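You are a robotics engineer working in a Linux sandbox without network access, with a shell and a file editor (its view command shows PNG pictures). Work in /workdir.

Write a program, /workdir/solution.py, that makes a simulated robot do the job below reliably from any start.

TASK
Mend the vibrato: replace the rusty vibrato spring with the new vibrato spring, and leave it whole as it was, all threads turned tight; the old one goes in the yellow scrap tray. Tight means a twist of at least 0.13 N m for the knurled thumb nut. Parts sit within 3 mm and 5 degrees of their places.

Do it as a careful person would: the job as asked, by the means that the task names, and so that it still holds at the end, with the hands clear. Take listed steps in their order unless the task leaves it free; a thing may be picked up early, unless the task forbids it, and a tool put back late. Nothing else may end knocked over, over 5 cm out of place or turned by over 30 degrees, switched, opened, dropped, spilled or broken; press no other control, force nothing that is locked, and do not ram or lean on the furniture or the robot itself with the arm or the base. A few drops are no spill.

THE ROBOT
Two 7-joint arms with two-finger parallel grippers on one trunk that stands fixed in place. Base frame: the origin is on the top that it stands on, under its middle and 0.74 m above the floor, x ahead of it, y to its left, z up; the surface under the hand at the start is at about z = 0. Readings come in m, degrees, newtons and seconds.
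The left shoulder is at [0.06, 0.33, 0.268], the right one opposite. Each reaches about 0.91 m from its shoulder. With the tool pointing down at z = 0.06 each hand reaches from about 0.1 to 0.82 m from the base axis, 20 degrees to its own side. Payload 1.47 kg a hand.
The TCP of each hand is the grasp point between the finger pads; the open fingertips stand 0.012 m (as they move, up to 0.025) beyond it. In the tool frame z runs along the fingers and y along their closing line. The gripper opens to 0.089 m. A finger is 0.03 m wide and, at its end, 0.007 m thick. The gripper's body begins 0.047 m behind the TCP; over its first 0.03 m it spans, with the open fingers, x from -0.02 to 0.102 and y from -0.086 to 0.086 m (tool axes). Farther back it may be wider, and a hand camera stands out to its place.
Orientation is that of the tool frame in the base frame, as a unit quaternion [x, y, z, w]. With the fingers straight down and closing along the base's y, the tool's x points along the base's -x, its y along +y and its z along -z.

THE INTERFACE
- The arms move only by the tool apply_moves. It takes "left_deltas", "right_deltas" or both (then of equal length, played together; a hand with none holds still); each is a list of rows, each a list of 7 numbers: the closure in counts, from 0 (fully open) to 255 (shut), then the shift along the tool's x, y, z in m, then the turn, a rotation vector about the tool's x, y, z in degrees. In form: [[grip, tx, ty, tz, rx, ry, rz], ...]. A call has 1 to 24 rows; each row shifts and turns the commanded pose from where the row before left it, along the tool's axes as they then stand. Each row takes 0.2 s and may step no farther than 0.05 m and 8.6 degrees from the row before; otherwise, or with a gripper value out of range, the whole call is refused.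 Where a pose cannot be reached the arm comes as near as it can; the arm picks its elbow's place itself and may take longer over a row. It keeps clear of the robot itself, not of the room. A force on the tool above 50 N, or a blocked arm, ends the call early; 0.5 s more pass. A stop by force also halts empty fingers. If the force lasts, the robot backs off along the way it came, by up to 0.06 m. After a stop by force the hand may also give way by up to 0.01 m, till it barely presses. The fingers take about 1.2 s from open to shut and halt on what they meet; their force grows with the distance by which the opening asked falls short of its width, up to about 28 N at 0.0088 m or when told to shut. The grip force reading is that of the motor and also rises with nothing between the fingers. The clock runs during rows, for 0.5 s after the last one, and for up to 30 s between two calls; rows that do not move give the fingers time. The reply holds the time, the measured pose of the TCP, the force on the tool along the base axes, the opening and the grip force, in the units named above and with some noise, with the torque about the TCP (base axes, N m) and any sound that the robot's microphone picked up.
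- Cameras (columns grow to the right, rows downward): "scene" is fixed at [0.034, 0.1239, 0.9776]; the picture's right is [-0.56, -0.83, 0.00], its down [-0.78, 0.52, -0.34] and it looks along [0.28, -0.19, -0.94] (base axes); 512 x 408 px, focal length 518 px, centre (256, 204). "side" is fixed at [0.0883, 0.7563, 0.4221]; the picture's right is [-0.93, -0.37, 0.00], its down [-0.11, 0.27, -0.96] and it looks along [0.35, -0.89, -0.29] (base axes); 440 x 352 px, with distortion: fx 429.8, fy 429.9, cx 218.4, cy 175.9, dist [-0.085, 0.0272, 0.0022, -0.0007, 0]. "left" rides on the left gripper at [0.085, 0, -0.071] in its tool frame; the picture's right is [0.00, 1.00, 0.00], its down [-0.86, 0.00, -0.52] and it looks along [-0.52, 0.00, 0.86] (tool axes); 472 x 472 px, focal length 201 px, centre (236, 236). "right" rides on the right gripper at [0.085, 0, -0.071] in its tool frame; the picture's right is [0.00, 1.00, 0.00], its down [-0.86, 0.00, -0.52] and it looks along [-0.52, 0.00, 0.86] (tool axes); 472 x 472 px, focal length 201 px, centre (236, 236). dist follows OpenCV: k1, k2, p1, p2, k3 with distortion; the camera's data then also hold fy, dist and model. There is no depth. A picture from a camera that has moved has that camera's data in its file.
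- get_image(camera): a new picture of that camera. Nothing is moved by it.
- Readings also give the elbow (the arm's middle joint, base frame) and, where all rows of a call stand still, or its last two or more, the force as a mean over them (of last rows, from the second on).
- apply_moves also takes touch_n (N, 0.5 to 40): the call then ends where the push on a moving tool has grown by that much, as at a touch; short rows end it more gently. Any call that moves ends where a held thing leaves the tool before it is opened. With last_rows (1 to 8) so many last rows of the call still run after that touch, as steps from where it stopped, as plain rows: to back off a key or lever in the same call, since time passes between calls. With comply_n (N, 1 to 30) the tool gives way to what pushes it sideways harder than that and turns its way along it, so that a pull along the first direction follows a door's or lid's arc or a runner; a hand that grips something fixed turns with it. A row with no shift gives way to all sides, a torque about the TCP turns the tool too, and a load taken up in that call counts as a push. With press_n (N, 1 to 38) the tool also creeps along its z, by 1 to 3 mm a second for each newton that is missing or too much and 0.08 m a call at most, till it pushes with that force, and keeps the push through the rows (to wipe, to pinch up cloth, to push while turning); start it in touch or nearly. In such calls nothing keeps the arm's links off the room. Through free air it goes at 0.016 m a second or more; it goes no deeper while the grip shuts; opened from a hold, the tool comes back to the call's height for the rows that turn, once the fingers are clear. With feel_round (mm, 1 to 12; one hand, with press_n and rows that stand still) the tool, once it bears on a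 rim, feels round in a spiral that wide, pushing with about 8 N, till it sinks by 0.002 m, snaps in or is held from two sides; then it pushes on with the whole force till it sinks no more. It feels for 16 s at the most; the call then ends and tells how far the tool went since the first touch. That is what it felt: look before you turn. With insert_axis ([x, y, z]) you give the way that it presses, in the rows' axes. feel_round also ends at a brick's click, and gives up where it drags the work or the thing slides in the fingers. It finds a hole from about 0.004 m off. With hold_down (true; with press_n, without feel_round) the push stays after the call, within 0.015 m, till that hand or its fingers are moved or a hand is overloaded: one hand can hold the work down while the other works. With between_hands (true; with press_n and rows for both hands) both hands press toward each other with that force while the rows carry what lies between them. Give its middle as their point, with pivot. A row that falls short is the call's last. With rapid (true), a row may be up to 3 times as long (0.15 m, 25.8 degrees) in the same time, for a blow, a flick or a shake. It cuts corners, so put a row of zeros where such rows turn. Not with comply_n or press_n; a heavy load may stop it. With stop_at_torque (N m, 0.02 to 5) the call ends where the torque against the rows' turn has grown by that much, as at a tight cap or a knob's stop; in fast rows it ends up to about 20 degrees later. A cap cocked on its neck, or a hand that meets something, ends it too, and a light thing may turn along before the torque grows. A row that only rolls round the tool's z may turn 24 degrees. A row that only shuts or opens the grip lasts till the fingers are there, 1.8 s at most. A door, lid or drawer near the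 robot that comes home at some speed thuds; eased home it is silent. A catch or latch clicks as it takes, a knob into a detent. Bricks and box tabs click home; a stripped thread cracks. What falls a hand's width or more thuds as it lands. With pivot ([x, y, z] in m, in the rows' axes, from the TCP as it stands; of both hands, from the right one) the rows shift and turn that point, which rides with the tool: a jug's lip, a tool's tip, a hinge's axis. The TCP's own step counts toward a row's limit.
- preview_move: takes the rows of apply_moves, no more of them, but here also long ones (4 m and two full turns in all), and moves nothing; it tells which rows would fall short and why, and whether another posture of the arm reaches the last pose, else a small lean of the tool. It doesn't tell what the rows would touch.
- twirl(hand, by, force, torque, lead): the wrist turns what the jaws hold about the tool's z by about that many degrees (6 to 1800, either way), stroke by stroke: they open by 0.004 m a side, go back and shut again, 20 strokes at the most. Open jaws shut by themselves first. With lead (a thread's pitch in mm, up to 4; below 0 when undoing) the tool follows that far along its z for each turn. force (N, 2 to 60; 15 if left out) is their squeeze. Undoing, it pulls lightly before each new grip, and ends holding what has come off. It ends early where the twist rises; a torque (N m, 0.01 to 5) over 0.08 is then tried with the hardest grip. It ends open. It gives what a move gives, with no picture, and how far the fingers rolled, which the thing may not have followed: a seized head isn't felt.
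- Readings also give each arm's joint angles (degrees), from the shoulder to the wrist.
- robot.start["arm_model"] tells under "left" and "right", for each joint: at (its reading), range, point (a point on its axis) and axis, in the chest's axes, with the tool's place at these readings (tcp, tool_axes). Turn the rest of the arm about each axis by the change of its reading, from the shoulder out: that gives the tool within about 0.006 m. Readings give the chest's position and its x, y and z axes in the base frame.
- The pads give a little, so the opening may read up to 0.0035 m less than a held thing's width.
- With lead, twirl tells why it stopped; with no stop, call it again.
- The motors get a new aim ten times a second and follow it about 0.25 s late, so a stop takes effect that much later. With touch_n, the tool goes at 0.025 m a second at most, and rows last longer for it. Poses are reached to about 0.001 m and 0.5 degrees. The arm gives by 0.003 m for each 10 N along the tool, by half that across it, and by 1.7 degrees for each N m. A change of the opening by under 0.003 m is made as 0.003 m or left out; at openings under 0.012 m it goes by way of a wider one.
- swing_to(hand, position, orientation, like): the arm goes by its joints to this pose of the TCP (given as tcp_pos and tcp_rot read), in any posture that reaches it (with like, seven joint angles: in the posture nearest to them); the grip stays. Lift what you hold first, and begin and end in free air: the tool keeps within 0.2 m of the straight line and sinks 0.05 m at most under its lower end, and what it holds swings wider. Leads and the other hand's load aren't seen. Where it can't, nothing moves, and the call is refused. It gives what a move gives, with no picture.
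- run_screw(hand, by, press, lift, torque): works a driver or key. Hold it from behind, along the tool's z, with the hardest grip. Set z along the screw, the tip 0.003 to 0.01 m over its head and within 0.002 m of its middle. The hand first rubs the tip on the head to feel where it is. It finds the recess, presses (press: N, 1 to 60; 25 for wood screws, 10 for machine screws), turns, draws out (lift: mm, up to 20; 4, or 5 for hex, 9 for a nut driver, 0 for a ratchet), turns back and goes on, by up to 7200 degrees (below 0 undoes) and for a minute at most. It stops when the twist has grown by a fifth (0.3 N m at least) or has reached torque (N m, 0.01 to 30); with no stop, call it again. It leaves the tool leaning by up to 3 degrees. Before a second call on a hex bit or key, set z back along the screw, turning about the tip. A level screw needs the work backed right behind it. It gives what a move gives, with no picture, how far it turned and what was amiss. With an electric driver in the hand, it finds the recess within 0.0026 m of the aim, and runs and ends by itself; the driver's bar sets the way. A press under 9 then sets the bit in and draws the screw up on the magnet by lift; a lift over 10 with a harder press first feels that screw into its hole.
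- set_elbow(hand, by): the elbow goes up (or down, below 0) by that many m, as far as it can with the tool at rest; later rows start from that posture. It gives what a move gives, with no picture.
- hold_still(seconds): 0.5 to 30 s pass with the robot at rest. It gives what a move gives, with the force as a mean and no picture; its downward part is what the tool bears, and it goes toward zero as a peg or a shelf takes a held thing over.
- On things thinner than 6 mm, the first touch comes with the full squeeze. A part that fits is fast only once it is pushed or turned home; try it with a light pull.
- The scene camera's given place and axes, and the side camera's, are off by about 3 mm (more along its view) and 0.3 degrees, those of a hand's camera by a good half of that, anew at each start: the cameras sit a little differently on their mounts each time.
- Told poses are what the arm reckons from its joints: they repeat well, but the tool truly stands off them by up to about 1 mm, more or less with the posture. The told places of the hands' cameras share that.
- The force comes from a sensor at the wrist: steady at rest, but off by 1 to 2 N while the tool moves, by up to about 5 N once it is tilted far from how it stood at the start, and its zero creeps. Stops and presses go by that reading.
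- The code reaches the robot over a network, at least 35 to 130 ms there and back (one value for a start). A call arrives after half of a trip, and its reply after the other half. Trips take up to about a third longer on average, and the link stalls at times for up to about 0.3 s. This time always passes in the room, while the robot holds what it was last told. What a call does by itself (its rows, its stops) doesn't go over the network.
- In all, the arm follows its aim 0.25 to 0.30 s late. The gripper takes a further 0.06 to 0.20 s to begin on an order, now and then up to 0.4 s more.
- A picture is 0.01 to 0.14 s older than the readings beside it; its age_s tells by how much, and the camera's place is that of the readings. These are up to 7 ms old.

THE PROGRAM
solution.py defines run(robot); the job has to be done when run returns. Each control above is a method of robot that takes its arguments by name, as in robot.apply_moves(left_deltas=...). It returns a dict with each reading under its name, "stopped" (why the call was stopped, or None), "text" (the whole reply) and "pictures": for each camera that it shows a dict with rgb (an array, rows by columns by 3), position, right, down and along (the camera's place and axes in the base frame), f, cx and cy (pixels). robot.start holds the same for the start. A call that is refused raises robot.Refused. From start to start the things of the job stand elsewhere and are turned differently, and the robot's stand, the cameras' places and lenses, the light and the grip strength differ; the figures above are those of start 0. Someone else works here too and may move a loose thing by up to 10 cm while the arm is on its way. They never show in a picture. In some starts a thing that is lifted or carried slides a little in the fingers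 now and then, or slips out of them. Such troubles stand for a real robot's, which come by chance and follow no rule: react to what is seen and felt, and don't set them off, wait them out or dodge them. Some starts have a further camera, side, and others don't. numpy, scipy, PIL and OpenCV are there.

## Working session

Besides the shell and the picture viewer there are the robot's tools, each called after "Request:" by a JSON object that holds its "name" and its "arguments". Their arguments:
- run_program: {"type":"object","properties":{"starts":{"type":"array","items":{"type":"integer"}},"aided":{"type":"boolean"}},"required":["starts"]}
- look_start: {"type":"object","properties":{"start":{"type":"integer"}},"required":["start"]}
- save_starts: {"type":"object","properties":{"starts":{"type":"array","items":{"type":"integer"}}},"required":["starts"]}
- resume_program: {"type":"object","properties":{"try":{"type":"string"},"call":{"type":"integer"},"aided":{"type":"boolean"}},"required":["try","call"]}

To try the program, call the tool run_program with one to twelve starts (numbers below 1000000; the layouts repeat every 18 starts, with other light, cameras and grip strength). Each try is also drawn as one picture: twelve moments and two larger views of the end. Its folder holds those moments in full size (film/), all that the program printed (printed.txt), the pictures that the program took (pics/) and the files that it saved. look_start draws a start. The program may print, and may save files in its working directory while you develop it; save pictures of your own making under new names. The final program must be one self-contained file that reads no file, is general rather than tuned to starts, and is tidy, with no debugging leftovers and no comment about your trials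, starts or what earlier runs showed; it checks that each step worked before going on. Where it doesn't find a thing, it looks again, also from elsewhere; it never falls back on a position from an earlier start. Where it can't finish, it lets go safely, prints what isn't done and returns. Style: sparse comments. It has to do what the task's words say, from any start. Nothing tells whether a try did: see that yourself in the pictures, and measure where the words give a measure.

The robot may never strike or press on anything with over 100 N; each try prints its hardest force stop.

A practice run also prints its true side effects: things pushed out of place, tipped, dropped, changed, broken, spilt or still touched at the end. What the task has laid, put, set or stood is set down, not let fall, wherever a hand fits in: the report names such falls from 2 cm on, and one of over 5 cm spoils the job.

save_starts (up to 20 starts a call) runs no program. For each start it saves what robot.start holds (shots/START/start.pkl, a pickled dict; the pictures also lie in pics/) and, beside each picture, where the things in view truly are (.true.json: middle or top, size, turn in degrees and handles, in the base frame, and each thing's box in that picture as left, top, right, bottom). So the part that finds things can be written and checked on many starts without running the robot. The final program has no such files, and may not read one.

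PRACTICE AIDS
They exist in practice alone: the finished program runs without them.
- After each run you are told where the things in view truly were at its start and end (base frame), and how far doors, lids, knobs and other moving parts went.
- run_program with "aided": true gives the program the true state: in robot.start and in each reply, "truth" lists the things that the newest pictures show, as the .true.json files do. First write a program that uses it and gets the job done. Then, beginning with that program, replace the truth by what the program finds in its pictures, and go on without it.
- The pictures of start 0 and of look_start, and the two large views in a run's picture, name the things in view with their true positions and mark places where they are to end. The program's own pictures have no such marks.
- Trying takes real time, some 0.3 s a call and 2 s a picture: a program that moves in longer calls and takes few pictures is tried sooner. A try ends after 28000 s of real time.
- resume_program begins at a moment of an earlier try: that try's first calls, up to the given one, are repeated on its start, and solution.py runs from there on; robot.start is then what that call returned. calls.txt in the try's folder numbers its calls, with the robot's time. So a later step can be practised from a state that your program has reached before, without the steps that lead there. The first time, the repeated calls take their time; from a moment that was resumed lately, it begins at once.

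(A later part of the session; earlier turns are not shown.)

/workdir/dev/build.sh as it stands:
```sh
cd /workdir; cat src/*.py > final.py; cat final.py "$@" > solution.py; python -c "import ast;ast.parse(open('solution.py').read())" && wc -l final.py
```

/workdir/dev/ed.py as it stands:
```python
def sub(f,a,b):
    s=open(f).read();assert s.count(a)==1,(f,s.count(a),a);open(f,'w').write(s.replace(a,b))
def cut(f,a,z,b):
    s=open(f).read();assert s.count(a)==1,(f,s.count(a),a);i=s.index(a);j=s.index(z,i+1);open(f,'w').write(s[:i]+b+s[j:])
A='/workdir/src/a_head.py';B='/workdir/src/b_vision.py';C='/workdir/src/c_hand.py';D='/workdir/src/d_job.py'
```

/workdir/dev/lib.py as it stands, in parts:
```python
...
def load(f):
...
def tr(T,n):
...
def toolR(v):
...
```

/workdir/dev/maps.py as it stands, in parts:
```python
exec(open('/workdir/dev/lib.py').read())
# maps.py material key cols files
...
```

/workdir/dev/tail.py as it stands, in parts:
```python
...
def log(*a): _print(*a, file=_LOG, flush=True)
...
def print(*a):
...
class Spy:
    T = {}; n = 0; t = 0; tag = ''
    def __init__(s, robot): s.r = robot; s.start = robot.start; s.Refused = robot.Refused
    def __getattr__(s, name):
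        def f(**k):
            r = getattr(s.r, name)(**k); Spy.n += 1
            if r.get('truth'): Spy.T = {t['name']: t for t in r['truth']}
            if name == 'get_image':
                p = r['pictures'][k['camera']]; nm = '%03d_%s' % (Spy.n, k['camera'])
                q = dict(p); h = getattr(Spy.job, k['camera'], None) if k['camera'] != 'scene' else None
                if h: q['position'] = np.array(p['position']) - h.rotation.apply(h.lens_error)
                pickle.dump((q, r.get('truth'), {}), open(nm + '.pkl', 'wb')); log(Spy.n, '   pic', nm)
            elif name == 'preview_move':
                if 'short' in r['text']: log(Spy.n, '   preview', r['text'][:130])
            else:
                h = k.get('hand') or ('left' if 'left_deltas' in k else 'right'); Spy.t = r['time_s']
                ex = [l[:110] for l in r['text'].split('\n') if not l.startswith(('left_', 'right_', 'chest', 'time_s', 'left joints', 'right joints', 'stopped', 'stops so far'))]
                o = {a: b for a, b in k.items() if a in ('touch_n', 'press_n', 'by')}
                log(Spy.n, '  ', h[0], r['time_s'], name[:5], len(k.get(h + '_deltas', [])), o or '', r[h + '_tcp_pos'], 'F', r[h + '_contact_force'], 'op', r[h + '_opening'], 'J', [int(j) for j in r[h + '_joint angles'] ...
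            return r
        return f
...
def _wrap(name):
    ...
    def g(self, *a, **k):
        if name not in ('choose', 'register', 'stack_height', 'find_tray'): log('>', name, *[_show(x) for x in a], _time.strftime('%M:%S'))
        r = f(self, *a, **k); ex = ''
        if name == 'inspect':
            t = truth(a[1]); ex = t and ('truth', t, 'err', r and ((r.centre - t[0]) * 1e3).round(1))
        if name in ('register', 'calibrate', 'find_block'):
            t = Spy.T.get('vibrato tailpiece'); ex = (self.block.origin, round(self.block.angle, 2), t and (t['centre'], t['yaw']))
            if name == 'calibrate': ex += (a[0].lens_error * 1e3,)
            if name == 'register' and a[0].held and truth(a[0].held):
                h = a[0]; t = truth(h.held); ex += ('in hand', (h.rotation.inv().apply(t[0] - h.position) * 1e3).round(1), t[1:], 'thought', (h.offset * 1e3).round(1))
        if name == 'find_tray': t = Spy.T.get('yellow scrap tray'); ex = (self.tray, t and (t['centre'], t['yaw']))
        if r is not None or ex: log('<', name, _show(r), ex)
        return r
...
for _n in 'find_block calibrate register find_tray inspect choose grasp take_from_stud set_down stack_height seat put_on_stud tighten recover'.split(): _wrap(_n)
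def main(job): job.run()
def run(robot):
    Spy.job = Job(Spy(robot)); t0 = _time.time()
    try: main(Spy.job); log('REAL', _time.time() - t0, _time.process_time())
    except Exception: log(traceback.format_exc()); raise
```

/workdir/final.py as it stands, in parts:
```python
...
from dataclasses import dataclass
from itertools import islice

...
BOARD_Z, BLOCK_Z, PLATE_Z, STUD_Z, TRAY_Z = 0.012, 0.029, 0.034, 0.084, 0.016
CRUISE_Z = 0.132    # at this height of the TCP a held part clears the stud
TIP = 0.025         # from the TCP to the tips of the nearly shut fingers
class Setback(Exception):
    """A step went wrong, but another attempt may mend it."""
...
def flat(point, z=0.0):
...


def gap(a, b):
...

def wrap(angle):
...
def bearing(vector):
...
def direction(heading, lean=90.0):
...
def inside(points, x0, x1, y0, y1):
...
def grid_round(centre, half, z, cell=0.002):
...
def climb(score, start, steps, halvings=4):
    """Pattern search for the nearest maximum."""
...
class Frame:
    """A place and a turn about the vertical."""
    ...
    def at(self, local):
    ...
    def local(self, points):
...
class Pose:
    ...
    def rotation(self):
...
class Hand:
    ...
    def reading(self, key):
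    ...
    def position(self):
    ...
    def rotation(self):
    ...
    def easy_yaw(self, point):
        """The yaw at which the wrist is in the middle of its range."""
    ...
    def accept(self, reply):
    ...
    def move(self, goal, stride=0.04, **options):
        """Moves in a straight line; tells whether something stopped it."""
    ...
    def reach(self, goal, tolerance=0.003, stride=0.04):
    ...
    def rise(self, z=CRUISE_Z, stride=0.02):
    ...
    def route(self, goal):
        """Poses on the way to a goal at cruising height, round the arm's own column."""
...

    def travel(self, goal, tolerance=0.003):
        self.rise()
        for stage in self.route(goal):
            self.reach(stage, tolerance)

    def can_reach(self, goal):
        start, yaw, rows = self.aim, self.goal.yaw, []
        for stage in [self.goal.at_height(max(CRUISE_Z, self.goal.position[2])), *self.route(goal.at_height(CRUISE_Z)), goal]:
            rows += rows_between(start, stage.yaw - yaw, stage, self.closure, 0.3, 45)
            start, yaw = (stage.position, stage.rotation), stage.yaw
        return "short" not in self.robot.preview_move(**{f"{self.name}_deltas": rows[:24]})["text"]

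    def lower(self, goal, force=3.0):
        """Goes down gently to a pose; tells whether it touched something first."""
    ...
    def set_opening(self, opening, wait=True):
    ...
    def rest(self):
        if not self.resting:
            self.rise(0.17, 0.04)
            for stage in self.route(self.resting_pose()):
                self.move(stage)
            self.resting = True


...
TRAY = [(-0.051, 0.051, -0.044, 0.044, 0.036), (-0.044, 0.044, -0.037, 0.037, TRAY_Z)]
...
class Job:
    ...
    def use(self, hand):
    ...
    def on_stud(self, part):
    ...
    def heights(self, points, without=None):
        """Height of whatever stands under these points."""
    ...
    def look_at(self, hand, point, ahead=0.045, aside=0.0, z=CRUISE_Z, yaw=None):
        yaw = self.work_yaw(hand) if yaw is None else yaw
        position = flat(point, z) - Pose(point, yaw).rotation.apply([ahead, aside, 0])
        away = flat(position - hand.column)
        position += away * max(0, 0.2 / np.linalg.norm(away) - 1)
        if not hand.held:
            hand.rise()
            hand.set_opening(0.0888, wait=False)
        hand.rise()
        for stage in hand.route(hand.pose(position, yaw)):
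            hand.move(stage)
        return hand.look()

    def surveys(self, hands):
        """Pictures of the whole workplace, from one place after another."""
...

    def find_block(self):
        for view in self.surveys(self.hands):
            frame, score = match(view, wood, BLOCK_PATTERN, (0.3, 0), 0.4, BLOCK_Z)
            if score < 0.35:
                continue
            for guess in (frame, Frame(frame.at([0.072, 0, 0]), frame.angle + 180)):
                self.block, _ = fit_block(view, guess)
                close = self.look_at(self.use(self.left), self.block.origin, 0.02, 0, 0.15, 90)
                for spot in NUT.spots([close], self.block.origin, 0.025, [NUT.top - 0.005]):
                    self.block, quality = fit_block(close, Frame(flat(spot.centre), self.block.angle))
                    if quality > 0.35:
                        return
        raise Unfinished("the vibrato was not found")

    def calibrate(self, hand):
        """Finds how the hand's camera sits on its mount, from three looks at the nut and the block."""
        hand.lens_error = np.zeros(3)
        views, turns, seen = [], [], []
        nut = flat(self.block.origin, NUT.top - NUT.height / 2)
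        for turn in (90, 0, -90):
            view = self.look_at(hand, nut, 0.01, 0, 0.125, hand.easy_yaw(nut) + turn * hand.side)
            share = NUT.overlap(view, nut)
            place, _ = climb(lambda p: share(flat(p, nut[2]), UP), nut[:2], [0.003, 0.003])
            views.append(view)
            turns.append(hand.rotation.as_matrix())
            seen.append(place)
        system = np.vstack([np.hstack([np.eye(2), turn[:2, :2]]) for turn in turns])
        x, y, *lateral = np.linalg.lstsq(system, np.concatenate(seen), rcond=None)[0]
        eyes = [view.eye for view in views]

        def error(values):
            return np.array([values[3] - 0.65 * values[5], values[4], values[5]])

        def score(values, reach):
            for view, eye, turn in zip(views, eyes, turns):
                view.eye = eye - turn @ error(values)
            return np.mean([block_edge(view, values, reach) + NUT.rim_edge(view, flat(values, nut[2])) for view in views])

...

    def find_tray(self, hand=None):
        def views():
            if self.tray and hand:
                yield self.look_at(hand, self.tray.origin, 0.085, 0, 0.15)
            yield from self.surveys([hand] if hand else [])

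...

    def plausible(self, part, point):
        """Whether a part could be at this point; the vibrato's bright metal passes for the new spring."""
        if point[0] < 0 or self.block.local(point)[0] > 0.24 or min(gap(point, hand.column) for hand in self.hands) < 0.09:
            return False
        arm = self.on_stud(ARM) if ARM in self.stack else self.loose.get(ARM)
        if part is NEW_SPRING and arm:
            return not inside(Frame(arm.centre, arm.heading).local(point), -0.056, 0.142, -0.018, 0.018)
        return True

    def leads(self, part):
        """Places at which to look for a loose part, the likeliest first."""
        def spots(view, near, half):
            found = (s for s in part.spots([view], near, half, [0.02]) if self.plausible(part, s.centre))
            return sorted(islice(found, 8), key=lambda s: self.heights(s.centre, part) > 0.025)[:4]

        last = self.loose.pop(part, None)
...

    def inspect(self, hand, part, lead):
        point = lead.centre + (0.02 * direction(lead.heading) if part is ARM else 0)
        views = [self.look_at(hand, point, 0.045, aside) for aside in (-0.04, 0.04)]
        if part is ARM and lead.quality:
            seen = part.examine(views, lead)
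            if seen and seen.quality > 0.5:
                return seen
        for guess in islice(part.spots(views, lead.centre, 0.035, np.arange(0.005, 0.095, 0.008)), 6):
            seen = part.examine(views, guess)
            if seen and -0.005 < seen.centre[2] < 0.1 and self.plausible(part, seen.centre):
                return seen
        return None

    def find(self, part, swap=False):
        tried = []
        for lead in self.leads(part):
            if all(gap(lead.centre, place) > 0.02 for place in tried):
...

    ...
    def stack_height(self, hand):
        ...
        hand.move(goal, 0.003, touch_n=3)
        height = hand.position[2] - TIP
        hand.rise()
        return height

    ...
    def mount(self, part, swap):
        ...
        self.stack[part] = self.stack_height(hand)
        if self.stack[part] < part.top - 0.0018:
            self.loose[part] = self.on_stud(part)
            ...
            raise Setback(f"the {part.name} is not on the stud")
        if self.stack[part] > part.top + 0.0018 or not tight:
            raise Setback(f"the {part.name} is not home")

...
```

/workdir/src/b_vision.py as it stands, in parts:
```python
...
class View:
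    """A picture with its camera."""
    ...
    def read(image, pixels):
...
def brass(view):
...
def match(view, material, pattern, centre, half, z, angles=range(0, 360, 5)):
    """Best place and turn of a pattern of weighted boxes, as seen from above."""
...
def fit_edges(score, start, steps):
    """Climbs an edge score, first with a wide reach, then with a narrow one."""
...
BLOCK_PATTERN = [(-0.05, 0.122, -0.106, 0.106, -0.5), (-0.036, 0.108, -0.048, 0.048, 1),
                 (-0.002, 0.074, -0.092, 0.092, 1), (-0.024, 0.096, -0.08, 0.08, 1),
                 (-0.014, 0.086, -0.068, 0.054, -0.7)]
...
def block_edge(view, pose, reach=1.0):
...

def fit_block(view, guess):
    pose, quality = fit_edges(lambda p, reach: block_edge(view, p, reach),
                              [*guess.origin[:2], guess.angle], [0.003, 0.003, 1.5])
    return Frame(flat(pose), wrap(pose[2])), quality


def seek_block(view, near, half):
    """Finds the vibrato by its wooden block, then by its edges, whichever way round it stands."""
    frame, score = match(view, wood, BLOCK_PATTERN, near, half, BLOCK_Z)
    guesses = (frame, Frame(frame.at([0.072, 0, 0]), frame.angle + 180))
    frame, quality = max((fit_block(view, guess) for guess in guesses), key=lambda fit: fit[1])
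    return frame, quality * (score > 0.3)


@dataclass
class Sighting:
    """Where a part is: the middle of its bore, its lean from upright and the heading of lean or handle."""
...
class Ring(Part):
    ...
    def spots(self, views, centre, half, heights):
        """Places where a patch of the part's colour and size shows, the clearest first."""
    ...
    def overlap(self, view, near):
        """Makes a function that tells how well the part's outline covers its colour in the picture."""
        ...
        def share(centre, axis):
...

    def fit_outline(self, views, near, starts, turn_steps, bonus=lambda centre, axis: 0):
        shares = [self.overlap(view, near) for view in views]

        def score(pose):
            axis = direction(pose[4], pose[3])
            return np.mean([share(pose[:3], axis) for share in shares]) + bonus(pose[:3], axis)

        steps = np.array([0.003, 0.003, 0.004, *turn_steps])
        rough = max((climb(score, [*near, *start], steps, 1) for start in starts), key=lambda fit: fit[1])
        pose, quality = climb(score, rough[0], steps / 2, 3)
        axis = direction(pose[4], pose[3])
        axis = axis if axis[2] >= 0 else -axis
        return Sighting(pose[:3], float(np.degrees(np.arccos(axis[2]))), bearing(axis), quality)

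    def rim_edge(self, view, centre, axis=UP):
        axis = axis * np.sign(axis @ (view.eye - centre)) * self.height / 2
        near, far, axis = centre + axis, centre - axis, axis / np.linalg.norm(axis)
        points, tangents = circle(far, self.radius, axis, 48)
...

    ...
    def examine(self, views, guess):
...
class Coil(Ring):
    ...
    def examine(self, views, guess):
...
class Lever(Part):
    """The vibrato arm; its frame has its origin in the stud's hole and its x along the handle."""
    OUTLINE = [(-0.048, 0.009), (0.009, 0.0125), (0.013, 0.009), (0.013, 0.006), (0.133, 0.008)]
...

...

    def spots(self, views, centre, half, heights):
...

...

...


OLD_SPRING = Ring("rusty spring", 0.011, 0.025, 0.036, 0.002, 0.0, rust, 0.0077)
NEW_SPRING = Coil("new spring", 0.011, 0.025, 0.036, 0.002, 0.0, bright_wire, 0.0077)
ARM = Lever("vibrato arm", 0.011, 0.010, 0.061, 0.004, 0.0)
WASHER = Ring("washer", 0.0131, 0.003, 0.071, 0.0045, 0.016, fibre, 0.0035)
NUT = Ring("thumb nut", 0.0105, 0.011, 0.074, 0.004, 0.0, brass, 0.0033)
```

```bash
cd /workdir; python - <<'E'
exec(open('dev/ed.py').read())
cut(B,'def fit_block','@dataclass\nclass Sighting','''def fit_block(view, guess):
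    start = [*guess.origin[:2], guess.angle]
    pose, quality = max(fit_edges(lambda p, reach: block_edge(view, p, reach), start, [0.003, 0.003, 1.5]),
                        climb(lambda p: block_edge(view, p), start, [0.0005, 0.0005, 0.25]), key=lambda fit: fit[1])
    return Frame(flat(pose), wrap(pose[2])), quality


def seek_block(view, near, half):
    """Finds the vibrato by its wooden block, then by its edges, whichever way round it stands."""
    frame, score = match(view, wood, BLOCK_PATTERN, near, half, BLOCK_Z)
    guesses = (frame, Frame(frame.at([0.072, 0, 0]), frame.angle + 180))
    frame, quality = max((fit_block(view, guess) for guess in guesses), key=lambda fit: fit[1])
    return frame, quality * (score > 0.3)


''')
open(B,'a').write('''

def fit_mount(views, turns, block):
    """The vibrato's place and the camera's error on its mount that best explain looks from several sides."""
    def clarity(view, pose, reach):
        return block_edge(view, pose, reach) + NUT.rim_edge(view, flat(pose, NUT.top - NUT.height / 2))

    def error(values):
        return np.array([values[3] - 0.65 * values[5], values[4], values[5]])

    def score(values, reach):
        for view, eye, turn in zip(views, eyes, turns):
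            view.eye = eye - turn @ error(values)
        return np.mean([clarity(view, values, reach) for view in views])

    eyes = [view.eye for view in views]
    poses = grid_round(block.origin, 0.012, block.angle, 0.001).reshape(-1, 3)
    seen = [max(poses, key=lambda pose: clarity(view, pose, 2.0))[:2] for view in views]
    system = np.vstack([np.hstack([np.eye(2), turn[:2, :2]]) for turn in turns])
    x, y, *lateral = np.linalg.lstsq(system, np.concatenate(seen), rcond=None)[0]
    values, quality = fit_edges(score, [x, y, block.angle, *lateral, 0], [0.0006, 0.0006, 1, 0.0006, 0.0006, 0.003])
    return Frame(flat(values), values[2]), error(values), quality
''')
E
cat > dev/t10.py <<'E'
exec(open('/workdir/dev/lib.py').read())
import time,re
np.set_printoptions(precision=1)
for d in sorted(glob.glob('runs/01[345]*')):
    L=open(d+'/log.txt').read();o=[]
    for h in ('left','right'):
        seg=L[L.index('> calibrate '+h):];seg=seg[:seg.index('\n',seg.index('< calibrate'))]
        V=[View(load(d+'/'+n+'.pkl')[0]) for n in re.findall(r'pic (\w+)',seg)];T=load(d+'/'+re.findall(r'pic (\w+)',seg)[0]+'.pkl')[1];S=(tr(T,'tailpiece')-[0.036,0,0])*[1,1,0]
        t=time.time();b,e,q=fit_mount(V,[toolR(v) for v in V],Frame(S+[0.003,-0.004,0],0.4))
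        print(d[5:],h,(b.origin-S)[:2]*1e3,round(b.angle,1),e*1e3,round(q,2),'old',seg.split('array(')[-1][:-2],round(time.time()-t,1),[round(block_edge(v,[*b.origin[:2],b.angle]),2) for v in V])
for d in sorted(glob.glob('runs/015*')):
    L=open(d+'/log.txt').read()
    for n in re.findall(r'pic (\w+)\n< register',L):
        p,T,_=load(d+'/'+n+'.pkl');v=View(p);S=(tr(T,'tailpiece')-[0.036,0,0])*[1,1,0];b,q=fit_block(v,Frame(S,0));b2,q2=seek_block(v,S,0.2)
        print(n,(b.origin-S)[:2]*1e3,round(q,2),(b2.origin-S)[:2]*1e3,round(q2,2),end=' | ')
E
python dev/t10.py
```

```text
013_start0 left [0.2 1.1] 0.1 [0.5 0.1 1.1] 0.99 old [0.4505, 0.1486, 1.25  ] 1.0 [0.5, 0.56, 0.51]
013_start0 right [-0.3 -0.5] -0.1 [ 1.5  0.6 -2.6] 1.03 old [ 1.4406,  0.5839, -2.5   ] 1.0 [0.53, 0.54, 0.54]
014_start20 left [ 0.7 -1.2] 0.1 [ 4.  -0.9 -0.2] 0.99 old [ 4.0736, -0.9221, -0.375 ] 0.9 [0.5, 0.55, 0.53]
014_start20 right [-0.5  1.1] 0.4 [-1.1 -1.7  1.5] 1.02 old [-1.1454, -1.6812,  1.5   ] 0.9 [0.53, 0.53, 0.53]
014_start22 left [-1.  -0.7] -0.2 [-0.6 -1.7  1.2] 1.05 old [-0.6351, -1.7102,  1.25  ] 0.9 [0.52, 0.57, 0.51]
014_start22 right [0.2 0.7] -0.2 [-3.2  0.1  4.2] 1.0 old [-3.1063,  0.1469,  4.125 ] 1.0 [0.52, 0.54, 0.5]
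014_start28 left [ 1.  -1.3] 0.1 [-0.1 -1.7 -1.5] 1.04 old [-0.0373, -1.7017, -1.5625] 1.0 [0.51, 0.56, 0.54]
014_start28 right [0.5 0.4] 0.2 [-1.4  1.8  2.5] 1.02 old [-1.4673,  1.757 ,  2.5   ] 1.0 [0.54, 0.53, 0.53]
014_start31 left [0.2 1.2] 0.2 [-0.3 -2.  -0.5] 0.97 old [-0.266, -1.969, -0.5  ] 1.0 [0.48, 0.53, 0.51]
014_start31 right [-0.2 -0.4] -0.0 [-2.6  1.  -1. ] 0.98 old [-2.6117,  1.023 , -1.    ] 1.0 [0.51, 0.51, 0.51]
014_start34 left [0.4 1.7] 0.1 [-0.8 -0.1  4.9] 1.01 old [-0.7506, -0.084 ,  4.75  ] 1.0 [0.52, 0.55, 0.52]
014_start34 right [ 0.1 -1.6] 0.1 [-0.9 -0.9  3.3] 0.97 old [-0.8981, -0.9061,  3.25  ] 1.1 [0.52, 0.52, 0.51]
014_start35 left [-0.2  1.7] 0.3 [-0.3 -0.4  3. ] 1.01 old [-0.3096, -0.4069,  3.    ] 1.0 [0.52, 0.54, 0.52]
014_start35 right [0.1 0.2] 0.3 [ 1.3 -1.2  0.5] 1.09 old [ 1.3171, -1.2047,  0.5   ] 1.0 [0.55, 0.55, 0.58]
015_start1 left [-1.   0.6] 0.1 [ 1.1 -0.2 -0.8] 1.05 old [ 1.111 , -0.1747, -0.75  ] 1.0 [0.51, 0.58, 0.52]
015_start1 right [0.8 0.1] 0.3 [-0.5  0.4  3. ] 1.02 old [-0.5543,  0.3293,  3.0625] 0.9 [0.53, 0.52, 0.54]
015_start28 left [ 0.9 -1.3] 0.2 [-0.1 -1.7 -1.3] 1.03 old [ 0.0583, -1.6926, -1.5   ] 1.0 [0.52, 0.55, 0.54]
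015_start28 right [0.6 0.4] 0.2 [-1.4  1.8  2.8] 1.02 old [-1.3685,  1.6827,  2.625 ] 1.0 [0.53, 0.54, 0.53]
028_left [-1.1  0. ] 0.59 [-1.1  0. ] 0.59 | 045_left [-0.7 -0.4] 0.59 [-0.7 -0.4] 0.59 | 058_left [-0.7  0.6] 0.6 [-0.7  0.6] 0.6 | 073_right [ 0.4 -0.5] 0.58 [ 0.5 -0.2] 0.58 | 110_right [ 1.5 -0.3] 0.57 [ 1.5 -0.2] 0.57 | 137_left [-1.3 -0.7] 0.57 [-1.3 -0.7] 0.57 | 158_left [-1.6 -0.2] 0.58 [-1.6 -0.2] 0.58 | 028_left [ 1.2 -1.5] 0.61 [ 1.2 -1.5] 0.61 | 045_left [ 0.2 -2. ] 0.59 [ 0.1 -2.2] 0.59 | 058_left [ 0.5 -2. ] 0.59 [ 0.5 -2. ] 0.59 | 073_right [-0.5 -0.8] 0.58 [-0.5 -0.8] 0.58 | 123_right [0.3 0.4] 0.57 [0.3 0.4] 0.57 | 149_left [ 1.4 -1.9] 0.58 [ 1.4 -1.9] 0.58 | 170_left [ 0.8 -2.6] 0.57 [ 0.7 -2.6] 0.57 | 
```

```bash
cd /workdir; python - <<'E'
exec(open('dev/ed.py').read())
cut(D,'    def find_block','    def find_tray','''    def find_block(self):
        for view in self.surveys(self.hands):
            self.block, quality = seek_block(view, (0.3, 0), 0.4)
            if quality > 0.15:
                middle = self.block.at([0.036, 0, 0])
                self.block, quality = seek_block(self.look_at(self.use(self.left), middle, 0.03, 0, 0.16, 90), middle, 0.2)
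                if quality > 0.38:
                    return
        raise Setback("the vibrato was not found")

    def calibrate(self, hand):
        """Finds how the hand's camera sits on its mount, from three looks at the stud."""
        hand.lens_error = np.zeros(3)
        views, turns = [], []
        for turn in (90, 0, -90):
            yaw = hand.easy_yaw(self.block.origin) + turn * hand.side
            views.append(self.look_at(hand, self.block.origin, 0.01, 0, CRUISE_Z - 0.002, yaw))
            turns.append(hand.rotation.as_matrix())
        block, error, quality = fit_mount(views, turns, self.block)
        if quality < 0.78 or np.linalg.norm(error) > 0.012:
            raise Setback(f"the {hand.name} camera's looks at the stud do not agree")
        self.block, hand.lens_error = block, error

    def register(self, hand):
        """Measures the vibrato's place anew, from over the stud."""
        for ahead, z in ((0.0, CRUISE_Z), (0.04, 0.18), (0.0, CRUISE_Z)):
            view = self.look_at(hand, self.block.origin, ahead, 0, z)
            block, quality = fit_block(view, self.block)
            if quality < 0.5:
                block, quality = max((block, quality), seek_block(view, self.block.origin, 0.25), key=lambda fit: fit[1])
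            if quality > 0.44:
                moved, self.block = gap(block.origin, self.block.origin), block
                if z == CRUISE_Z and moved < 0.01:
                    return
        raise Setback("the vibrato could not be measured")

''')
cut(D,'    def plausible','    def leads','''    def plausible(self, part, point):
        """Whether a part could be here: the arm's bright metal passes for the new spring, the tray for brass."""
        if point[0] < 0 or self.block.local(point)[0] > 0.24 or min(gap(point, hand.column) for hand in self.hands) < 0.09:
            return False
        arm = self.on_stud(ARM) if ARM in self.stack else self.loose.get(ARM)
        if part is NEW_SPRING and arm:
            return not inside(Frame(arm.centre, arm.heading).local(point), -0.056, 0.142, -0.018, 0.018)
        return not (part is NUT and self.tray and inside(self.tray.local(point), *TRAY[0][:4]))

    def supported(self, part, seen):
        """Whether the part, as seen, rests on something."""
        tops = self.heights(grid_round(seen.centre, 0.05 if part is ARM else 0.016, 0), part)
        return tops.min() - 0.008 < seen.centre[2] < tops.max() + 0.028

''')
cut(D,'    def inspect','    def find(','''    def inspect(self, hand, part, lead):
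        """Looks at a place from several sides, until two of the pictures show the part there."""
        point = lead.centre + (0.02 * direction(lead.heading) if part is ARM else 0)
        earlier = []
        for ahead, aside in ((0.045, -0.04), (0.045, 0.04), (-0.005, 0.055), (-0.005, -0.055)):
            view = self.look_at(hand, point, ahead, aside)
            for views in ([other, view] for other in earlier):
                guesses = islice(part.spots(views, lead.centre, 0.035, np.arange(0.005, 0.095, 0.008)), 5)
                for guess in chain([lead] if lead.quality else [], guesses):
                    seen = part.examine(views, guess)
                    if seen and self.plausible(part, seen.centre) and self.supported(part, seen):
                        return seen
            earlier.append(view)
        return None

''')
sub(A,'import islice','import chain, islice')
cut(B,'    def fit_outline','    def rim_edge','''    def fit_outline(self, views, near, starts, turn_steps, bonus=lambda centre, axis: 0):
        """Fits the outline to the colour in all views; the quality is that of the worst one."""
        shares = [self.overlap(view, near) for view in views]

        def score(pose):
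            axis = direction(pose[4], pose[3])
            return np.mean([share(pose[:3], axis) for share in shares]) + bonus(pose[:3], axis)

        steps = np.array([0.003, 0.003, 0.004, *turn_steps])
        rough = max((climb(score, [*near, *start], steps, 1) for start in starts), key=lambda fit: fit[1])
        pose, _ = climb(score, rough[0], steps / 2, 3)
        axis = direction(pose[4], pose[3])
        quality = min(share(pose[:3], axis) for share in shares) + bonus(pose[:3], axis)
        axis = axis if axis[2] >= 0 else -axis
        return Sighting(pose[:3], float(np.degrees(np.arccos(axis[2]))), bearing(axis), float(quality))

''')
sub(C,'''        for stage in self.route(goal):
            self.reach(stage, tolerance)

''','''        for stage in self.route(goal):
            self.reach(stage)
        if not goal.tilt:
            self.straighten()

    def straighten(self):
        """Raises the elbow again where it has sagged."""
        if self.reading("elbow")[2] < 0.44:
            self.accept(self.robot.set_elbow(hand=self.name, by=0.2))

''')
sub(C,'def travel(self, goal, tolerance=0.003):','def travel(self, goal):')
sub(C,'''                self.move(stage)
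            self.resting = True''','''                self.move(stage)
            self.straighten()
            self.resting = True''')
sub(D,'''        if not hand.held:
            hand.rise()
            hand.set_opening(0.0888, wait=False)
        hand.rise()
        for stage in hand.route(hand.pose(position, yaw)):
            hand.move(stage)
''','''        hand.rise()
        if not hand.held:
            hand.set_opening(0.0888, wait=False)
        for stage in hand.route(hand.pose(position, yaw)):
            hand.move(stage)
        hand.straighten()
''')
sub(D,'''        height = hand.position[2] - TIP
''','''        height = hand.position[2] - TIP - 0.0005
''')
sub(D,'part.top - 0.0018','part.top - 0.002');sub(D,'part.top + 0.0018','part.top + 0.002')
E
cat > dev/t5.py <<'E'
exec(open('/workdir/dev/lib.py').read())
import time,re
np.set_printoptions(precision=1)
H=np.arange(0.005,0.095,0.008)
KEY={NUT:'nut',WASHER:'washer',ARM:'vibrato arm',OLD_SPRING:'rusty',NEW_SPRING:'new vib'}
def test(files,part,off=(0.005,-0.004,0)):
    V=[];c=None
    for f in files:
        p,T,r=load(f);V.append(View(p))
        t=[v for k,v in T.items() if KEY[part] in k]
        if t:tt=t[0];c=np.array(tt['centre'])
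    if c is None:return
    t=time.time()
    if part is ARM:c=c+0.043*direction(tt['yaw'])
    o=None
    for g in islice(part.spots(V,c+off,0.03,H),3):
        o=part.examine(V,g)
        if o:break
    print(files[0][5:-4].ljust(22),part.name,None if o is None else ((o.centre-c)*1e3,round(o.lean),round(o.heading,1),round(o.quality,2)),tt['tilt'],tt['yaw'],round(time.time()-t,1))
if __name__=='__main__':
  for d in sorted(sum((glob.glob(a) for a in sys.argv[1:]),[])):
    L=open(d+'/log.txt').read()
    for nm,seg in re.findall(r'> inspect \w+ ([a-z ]+) S(.*?)< inspect',L,re.S):
        part=[p for p in KEY if p.name==nm][0];P=re.findall(r'pic (\w+)',seg)
        lead=np.array(seg[2:seg.index(']')].split(),float);c=tr(load(d+'/'+P[0]+'.pkl')[1],KEY[part])
        if c is not None and gap(c,lead)<0.08:test([d+'/'+n+'.pkl' for n in P[:2]],part)
E
python dev/t5.py 'runs/01[45]*'; python - <<'E'
__name__='x'
exec(open('/workdir/dev/t5.py').read())
for d in sorted(glob.glob('runs/010*')):
    if os.path.exists(d+'/n2_see.pkl'):
        test([d+'/a2_far.pkl',d+'/n2_far.pkl'],NUT)
test(['runs/015_start28/182_left.pkl','runs/015_start28/186_left.pkl'],NUT)
d='runs/010_start2';test([d+'/n_low.pkl',d+'/lost.pkl'],NUT)
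E
```

```text
014_start20/029_right  new spring (array([0.1, 1.4, 0.7]), 0, 0.0, 0.87) 0 -116.0 0.2
014_start22/031_right  new spring (array([0.4, 1.1, 0.7]), 0, 0.0, 0.69) 0 -6.0 0.2
014_start28/029_right  new spring (array([  1.4,  -0.5, -10. ]), 90, 180.0, 0.94) 90 90.0 0.4
014_start31/029_right  new spring (array([ 0.5, -0.3, -0.3]), 0, 0.0, 0.86) 0 -43.0 0.2
014_start34/029_right  new spring (array([-0.3, -0.8,  0.2]), 0, 0.0, 0.85) 0 136.0 0.2
014_start35/029_right  new spring (array([-0.1, -1. , -8.5]), 90, 180.0, 1.03) 90 88.0 0.4
015_start1/088_right   rusty spring (array([ 0.4,  0.5, -1.9]), 0, np.float64(0.0), 0.8) 0 -90.0 0.2
015_start1/099_right   new spring (array([ 0.1,  0.4, -1.2]), 0, 0.0, 0.82) 0 -8.0 0.2
015_start1/127_left    vibrato arm (array([-1.3, -0. ,  1.6]), 1, np.float64(90.1), 0.78) 0 -89.0 0.3
015_start1/148_left    washer (array([-0.5,  0.5,  0.5]), 0, np.float64(0.0), 0.9) 0 -90.0 0.3
015_start1/170_left    thumb nut None 0 60.0 0.0
015_start28/088_right  rusty spring (array([ 1.7, -1. , -7.3]), 0, np.float64(0.0), 0.77) 0 -90.0 0.3
015_start28/097_right  new spring (array([ 1.3,  0.4, -5.5]), 90, -174.4, 1.0) 90 90.0 0.4
015_start28/113_right  new spring (array([0.9, 1. , 0.2]), 0, 0.0, 0.84) 180 166.0 0.2
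015_start28/139_left   vibrato arm (array([  6.8,  -4.3, -20.9]), 8, np.float64(87.7), 0.44) 0 -90.0 0.4
015_start28/160_left   washer (array([ 0.6, -1.4,  0.6]), 0, np.float64(0.0), 0.86) 0 -90.0 0.3
015_start28/182_left   thumb nut None 0 60.0 0.0
010_start11/a2_far     thumb nut (array([-1.5, -0.7,  0.6]), 0, np.float64(0.0), 0.75) 0 90.0 0.2
010_start14/a2_far     thumb nut (array([ 1.5, -0.6, -1.8]), 0, np.float64(0.0), 0.78) 0 -90.0 0.2
010_start16/a2_far     thumb nut (array([ 0.6,  0.9, -1.3]), 0, np.float64(0.0), 0.77) 0 90.0 0.2
010_start5/a2_far      thumb nut (array([-1.3,  5.7, -4.8]), 27, np.float64(-66.0), 0.86) 0 -90.0 0.3
010_start7/a2_far      thumb nut (array([ 0.9, -1.2,  1. ]), 0, np.float64(0.0), 0.78) 0 90.0 0.2
010_start8/a2_far      thumb nut (array([-0.9,  1.1,  1.8]), 0, np.float64(0.0), 0.72) 0 90.0 0.2
015_start28/182_left   thumb nut (array([ 1.8, -0.9, -1.1]), 0, np.float64(0.0), 0.72) 0 60.0 0.3
010_start2/n_low       thumb nut (array([ -5.6,   4.8, -15.2]), 0, np.float64(0.0), 0.76) 90 70.0 0.3
```

```bash
cd /workdir; head -n 12 runs/015_start1/calls.txt; grep -n -e twirl runs/015_start1/calls.txt; sed -n 28,46p runs/015_start1/log.txt | cut -c1-150; tail -n 2 runs/015_start1/calls.txt; grep REAL runs/015*/log.txt
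```

```text
1 2.8 s swing_to
2 5.8 s swing_to
3 5.8 s get_image
4 9.3 s apply_moves
5 9.4 s get_image
6 13.0 s apply_moves
7 13.1 s get_image
8 13.9 s apply_moves
9 16.7 s apply_moves
10 16.8 s get_image
11 17.6 s apply_moves
12 20.4 s apply_moves
32:32 123.3 s twirl
33:33 195.1 s twirl
34:34 225.2 s twirl
23    pic 023_right
< calibrate None (array([0.2327, 0.0301, 0.    ]), np.float64(0.27), ([0.268, 0.03, 0.048], -90.0), array([-0.5543,  0.3293,  3.0625]))
24    r 38.2 apply 2  [0.2394, 0.026, 0.1702] F [-0.4, 0.0, -0.2] op 0.0888 J [25, -11, 37, 136, 8, 52, -98]  
25    r 42.5 apply 15  [0.3009, -0.4489, 0.3008] F [0.5, 0.2, -0.1] op 0.0888 J [-26, -42, 0, 140, 0, 81, -55]  
26    pic 026_scene
< find_tray True (Frame(origin=array([ 0.2607, -0.2039,  0.    ]), angle=175), ([0.253, -0.205, 0.024], -90.0))
> take_from_stud left thumb nut 11:30
27    l 46.1 apply 12  [0.232, 0.0298, 0.132] F [0.1, 0.0, 0.1] op 0.0888 J [36, -16, 24, 149, 9, 46, -36]  
28    pic 028_left
< register  (array([0.2317, 0.0301, 0.    ]), np.float64(0.18), ([0.268, 0.03, 0.048], -90.0))
29    l 47.9 apply 1  [0.2325, 0.0295, 0.1316] F [0.4, 0.3, -0.2] op 0.0329 J [36, -16, 24, 149, 9, 46, -36]  
30    l 49.3 apply 4 {'touch_n': 3} [0.2321, 0.0298, 0.116] F [0.3, -0.1, -0.4] op 0.0329 J [36, -14, 24, 151, 8, 42, -36]  
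31    l 51.5 apply 8 {'touch_n': 3.0} [0.2323, 0.0295, 0.1001] F [0.2, 0.0, -0.1] op 0.0329 J [35, -11, 25, 152, 8, 39, -35]  
32    l 123.3 twirl 0 {'by': -1500} [0.2321, 0.0301, 0.1031] F [0.3, 0.0, -0.1] op 0.0318 J [-3, -25, 64, 150, 33, 45, 175]  ['fingers rolled: -951.0'
33    l 195.1 twirl 0 {'by': -1500} [0.2314, 0.0306, 0.1061] F [0.1, -0.5, -0.3] op 0.0318 J [-1, -26, 63, 151, 33, 45, 175]  ['fingers rolled: -900.0
34    l 225.2 twirl 0 {'by': -1500} [0.2315, 0.0304, 0.1118] F [0.4, -0.3, -0.3] op 0.0207 J [-4, -30, 65, 150, 37, 49, 172] it has come off its threa
35    l 226.0 apply 1  [0.2314, 0.0305, 0.1116] F [0.4, -0.2, -0.4] op 0.0207 J [-4, -30, 65, 150, 37, 49, 172]  
36    l 227.4 apply 4  [0.2321, 0.0306, 0.1319] F [0.4, -0.3, -0.5] op 0.0207 J [-7, -38, 66, 148, 42, 57, 167]  
> set_down left  18:02
255 558.1 s apply_moves
256 560.4 s apply_moves
runs/015_start1/log.txt:REAL 1006.4935433864594 10.001352092
runs/015_start28/log.txt:REAL 978.4802303314209 9.197490472
```

```bash
cd /workdir; python - <<'E'
exec(open('dev/ed.py').read())
T='/workdir/dev/tail.py'
sub(T,"def main(job): job.run()\ndef run(robot):\n","""PARTS = {p.name: p for p in KEY}
def dump(job):
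    fr = lambda f: f and (f.origin.tolist(), float(f.angle))
    d = dict(block=fr(job.block), tray=fr(job.tray), stack={p.name: z for p, z in job.stack.items()},
             loose={p.name: (s.centre.tolist(), s.lean, s.heading, s.quality) for p, s in job.loose.items()},
             hands=[(h.lens_error.tolist(), h.closure, h.resting) for h in job.hands], model=job.robot.start['arm_model'])
    pickle.dump(d, open('state_%03d.st' % Spy.n, 'wb')); log('STATE', Spy.n)
def restore(job, d):
    fr = lambda f: f and Frame(np.array(f[0]), f[1])
    job.block, job.tray = fr(d['block']), fr(d['tray']); job.stack = {PARTS[n]: z for n, z in d['stack'].items()}
    job.loose = {PARTS[n]: Sighting(np.array(s[0]), *s[1:]) for n, s in d['loose'].items()}
    for h, (e, c, r) in zip(job.hands, d['hands']): h.lens_error, h.closure, h.resting = np.array(e), c, r
_persist = Job.persist
def persist(self, *a):
    if self.block: dump(self)
    return _persist(self, *a)
Job.persist = persist
STATE = None
def main(job): job.run()
def run(robot):
    if STATE: robot.start.setdefault('arm_model', STATE['model']); Spy.n = STATE['n']
""")
sub(T,"t0 = _time.time()\n","t0 = _time.time()\n    if STATE: restore(Spy.job, STATE)\n")
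sub(T,"        def f(**k):\n","        def f(**k):\n            if s.hook: s.hook(name, k)\n")
sub(T,"t = 0; tag = ''","t = 0; hook = None")
sub(T,"'F', r[h + '_contact_force'], 'op'","'Fz', r[h + '_contact_force'][2], 'op'")
sub(T,"(r['stopped'] or '')[:85]","(r['stopped'] or '').replace('the force on the tool changed by as much as was asked', 'TOUCH')[:85]")
E
cat > dev/st.sh <<'E'
# st.sh state-file main.py
cd /workdir; python -c "
import pickle,sys;d=pickle.load(open('$1','rb'));d['n']=int('$1'[-6:-3]);print('\nSTATE = pickle.loads(%r)'%pickle.dumps(d))" > dev/_state.py; shift; sh dev/build.sh dev/tail.py dev/_state.py "$@"
E
sh dev/build.sh dev/tail.py
```

```text
1138 final.py
```

Request:
{"name": "run_program", "arguments": {"starts": [2,22,27], "aided": true}}

```text
start 2: the program ran to its end; ended at 672 s after 203 calls; force stops 0; side effects: none; picture: runs/016_start2/film.png
truly, at the start (base frame, m): new vibrato spring middle [0.296, -0.081, 0.025], turned -116.0 degrees; vibrato arm middle [0.282, 0.123, 0.066], turned -90.0 degrees; fibre washer middle [0.282, 0.08, 0.072], turned -90.0 degrees; knurled thumb nut middle [0.282, 0.08, 0.079], turned -90.0 degrees; rusty vibrato spring middle [0.282, 0.08, 0.048], turned -90.0 degrees; scrap tray top [0.303, -0.155, 0.016], turned -90.0 degrees; vibrato leaflet middle [0.623, 0.118, 0.133], turned -91.0 degrees; yellow scrap tray middle [0.303, -0.155, 0.024], turned -90.0 degrees; vibrato tailpiece middle [0.318, 0.08, 0.048], turned -90.0 degrees; grey work board middle [0.333, 0.09, 0.012], turned -90.0 degrees
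truly, at the end (base frame, m): new vibrato spring middle [0.281, 0.08, 0.048], turned -117.0 degrees; vibrato arm middle [0.281, 0.123, 0.066], turned -91.0 degrees; fibre washer middle [0.28, 0.08, 0.072], turned -90.0 degrees; knurled thumb nut middle [0.28, 0.08, 0.079], turned 44.0 degrees; rusty vibrato spring middle [0.301, -0.154, 0.029], turned -90.0 degrees; scrap tray top [0.302, -0.156, 0.016], turned -90.0 degrees; polishing cloth middle [0.196, -0.48, 0.018], its own corners [[0.13, -0.416, 0.001], [0.102, -0.496, 0.023], [0.252, -0.476, 0.001], [0.221, -0.374, 0.001]], 25% lying open; yellow scrap tray middle [0.302, -0.156, 0.024], turned -90.0 degrees; folded red t-shirt middle [0.172, -0.742, 0.029], turned -89.0 degrees; folded red t-shirt middle [0.179, -0.739, 0.009], turned -91.0 degrees
669 The vibrato is mended.

start 22: the program ran to its end; ended at 694 s after 221 calls; force stops 0; side effects: none; picture: runs/016_start22/film.png
truly, at the start (base frame, m): new vibrato spring middle [0.086, -0.164, 0.013], turned -6.0 degrees; vibrato arm middle [0.182, 0.073, 0.066], turned -90.0 degrees; fibre washer middle [0.182, 0.03, 0.072], turned -90.0 degrees; knurled thumb nut middle [0.182, 0.03, 0.079], turned -90.0 degrees; rusty vibrato spring middle [0.182, 0.03, 0.048], turned -90.0 degrees; scrap tray top [0.203, -0.205, 0.016], turned -90.0 degrees; vibrato leaflet middle [0.521, -0.041, 0.133], turned -91.0 degrees; vibrato tailpiece middle [0.218, 0.03, 0.048], turned -90.0 degrees; grey work board middle [0.233, 0.04, 0.012], turned -90.0 degrees; yellow scrap tray middle [0.203, -0.205, 0.024], turned -90.0 degrees
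truly, at the end (base frame, m): new vibrato spring middle [0.182, 0.031, 0.048], turned -14.0 degrees; vibrato arm middle [0.183, 0.074, 0.066], turned -91.0 degrees; fibre washer middle [0.182, 0.031, 0.072], turned -91.0 degrees; knurled thumb nut middle [0.182, 0.031, 0.079], turned 42.0 degrees; rusty vibrato spring middle [0.218, -0.203, 0.029], turned -90.0 degrees; scrap tray top [0.203, -0.205, 0.016], turned -90.0 degrees; polishing cloth middle [0.096, -0.53, 0.018], its own corners [[0.03, -0.466, 0.001], [0.002, -0.546, 0.023], [0.152, -0.526, 0.001], [0.121, -0.424, 0.001]], 25% lying open; yellow scrap tray middle [0.203, -0.205, 0.024], turned -90.0 degrees
689 The vibrato is mended.

start 27: the program ran to its end; ended at 720 s after 221 calls; force stops 0; side effects: none; picture: runs/016_start27/film.png
truly, at the start (base frame, m): new vibrato spring middle [0.202, -0.096, 0.013], turned 15.0 degrees; vibrato arm middle [0.282, 0.123, 0.066], turned -90.0 degrees; fibre washer middle [0.282, 0.08, 0.072], turned -90.0 degrees; knurled thumb nut middle [0.282, 0.08, 0.079], turned -90.0 degrees; rusty vibrato spring middle [0.282, 0.08, 0.048], turned -90.0 degrees; scrap tray top [0.315, -0.151, 0.016], turned -77.0 degrees; vibrato tailpiece middle [0.318, 0.08, 0.048], turned -90.0 degrees; yellow scrap tray middle [0.315, -0.151, 0.024], turned -77.0 degrees; grey work board middle [0.333, 0.09, 0.012], turned -90.0 degrees; vibrato leaflet middle [0.609, 0.009, 0.133], turned -95.0 degrees
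truly, at the end (base frame, m): new vibrato spring middle [0.275, 0.089, 0.048], turned 18.0 degrees; vibrato arm middle [0.275, 0.132, 0.066], turned -89.0 degrees; fibre washer middle [0.277, 0.089, 0.072], turned -90.0 degrees; knurled thumb nut middle [0.276, 0.089, 0.079], turned 46.0 degrees; rusty vibrato spring middle [0.31, -0.142, 0.029], turned -90.0 degrees; scrap tray top [0.311, -0.142, 0.016], turned -77.0 degrees; polishing cloth middle [0.196, -0.48, 0.018], its own corners [[0.13, -0.416, 0.001], [0.102, -0.496, 0.023], [0.252, -0.476, 0.001], [0.221, -0.374, 0.001]], 25% lying open; yellow scrap tray middle [0.311, -0.142, 0.024], turned -77.0 degrees; folded red t-shirt middle [0.172, -0.742, 0.029], turned -89.0 degrees; folded red t-shirt middle [0.179, -0.739, 0.009], turned -91.0 degrees
349 the grip missed the new spring; trying again
716 The vibrato is mended.
```

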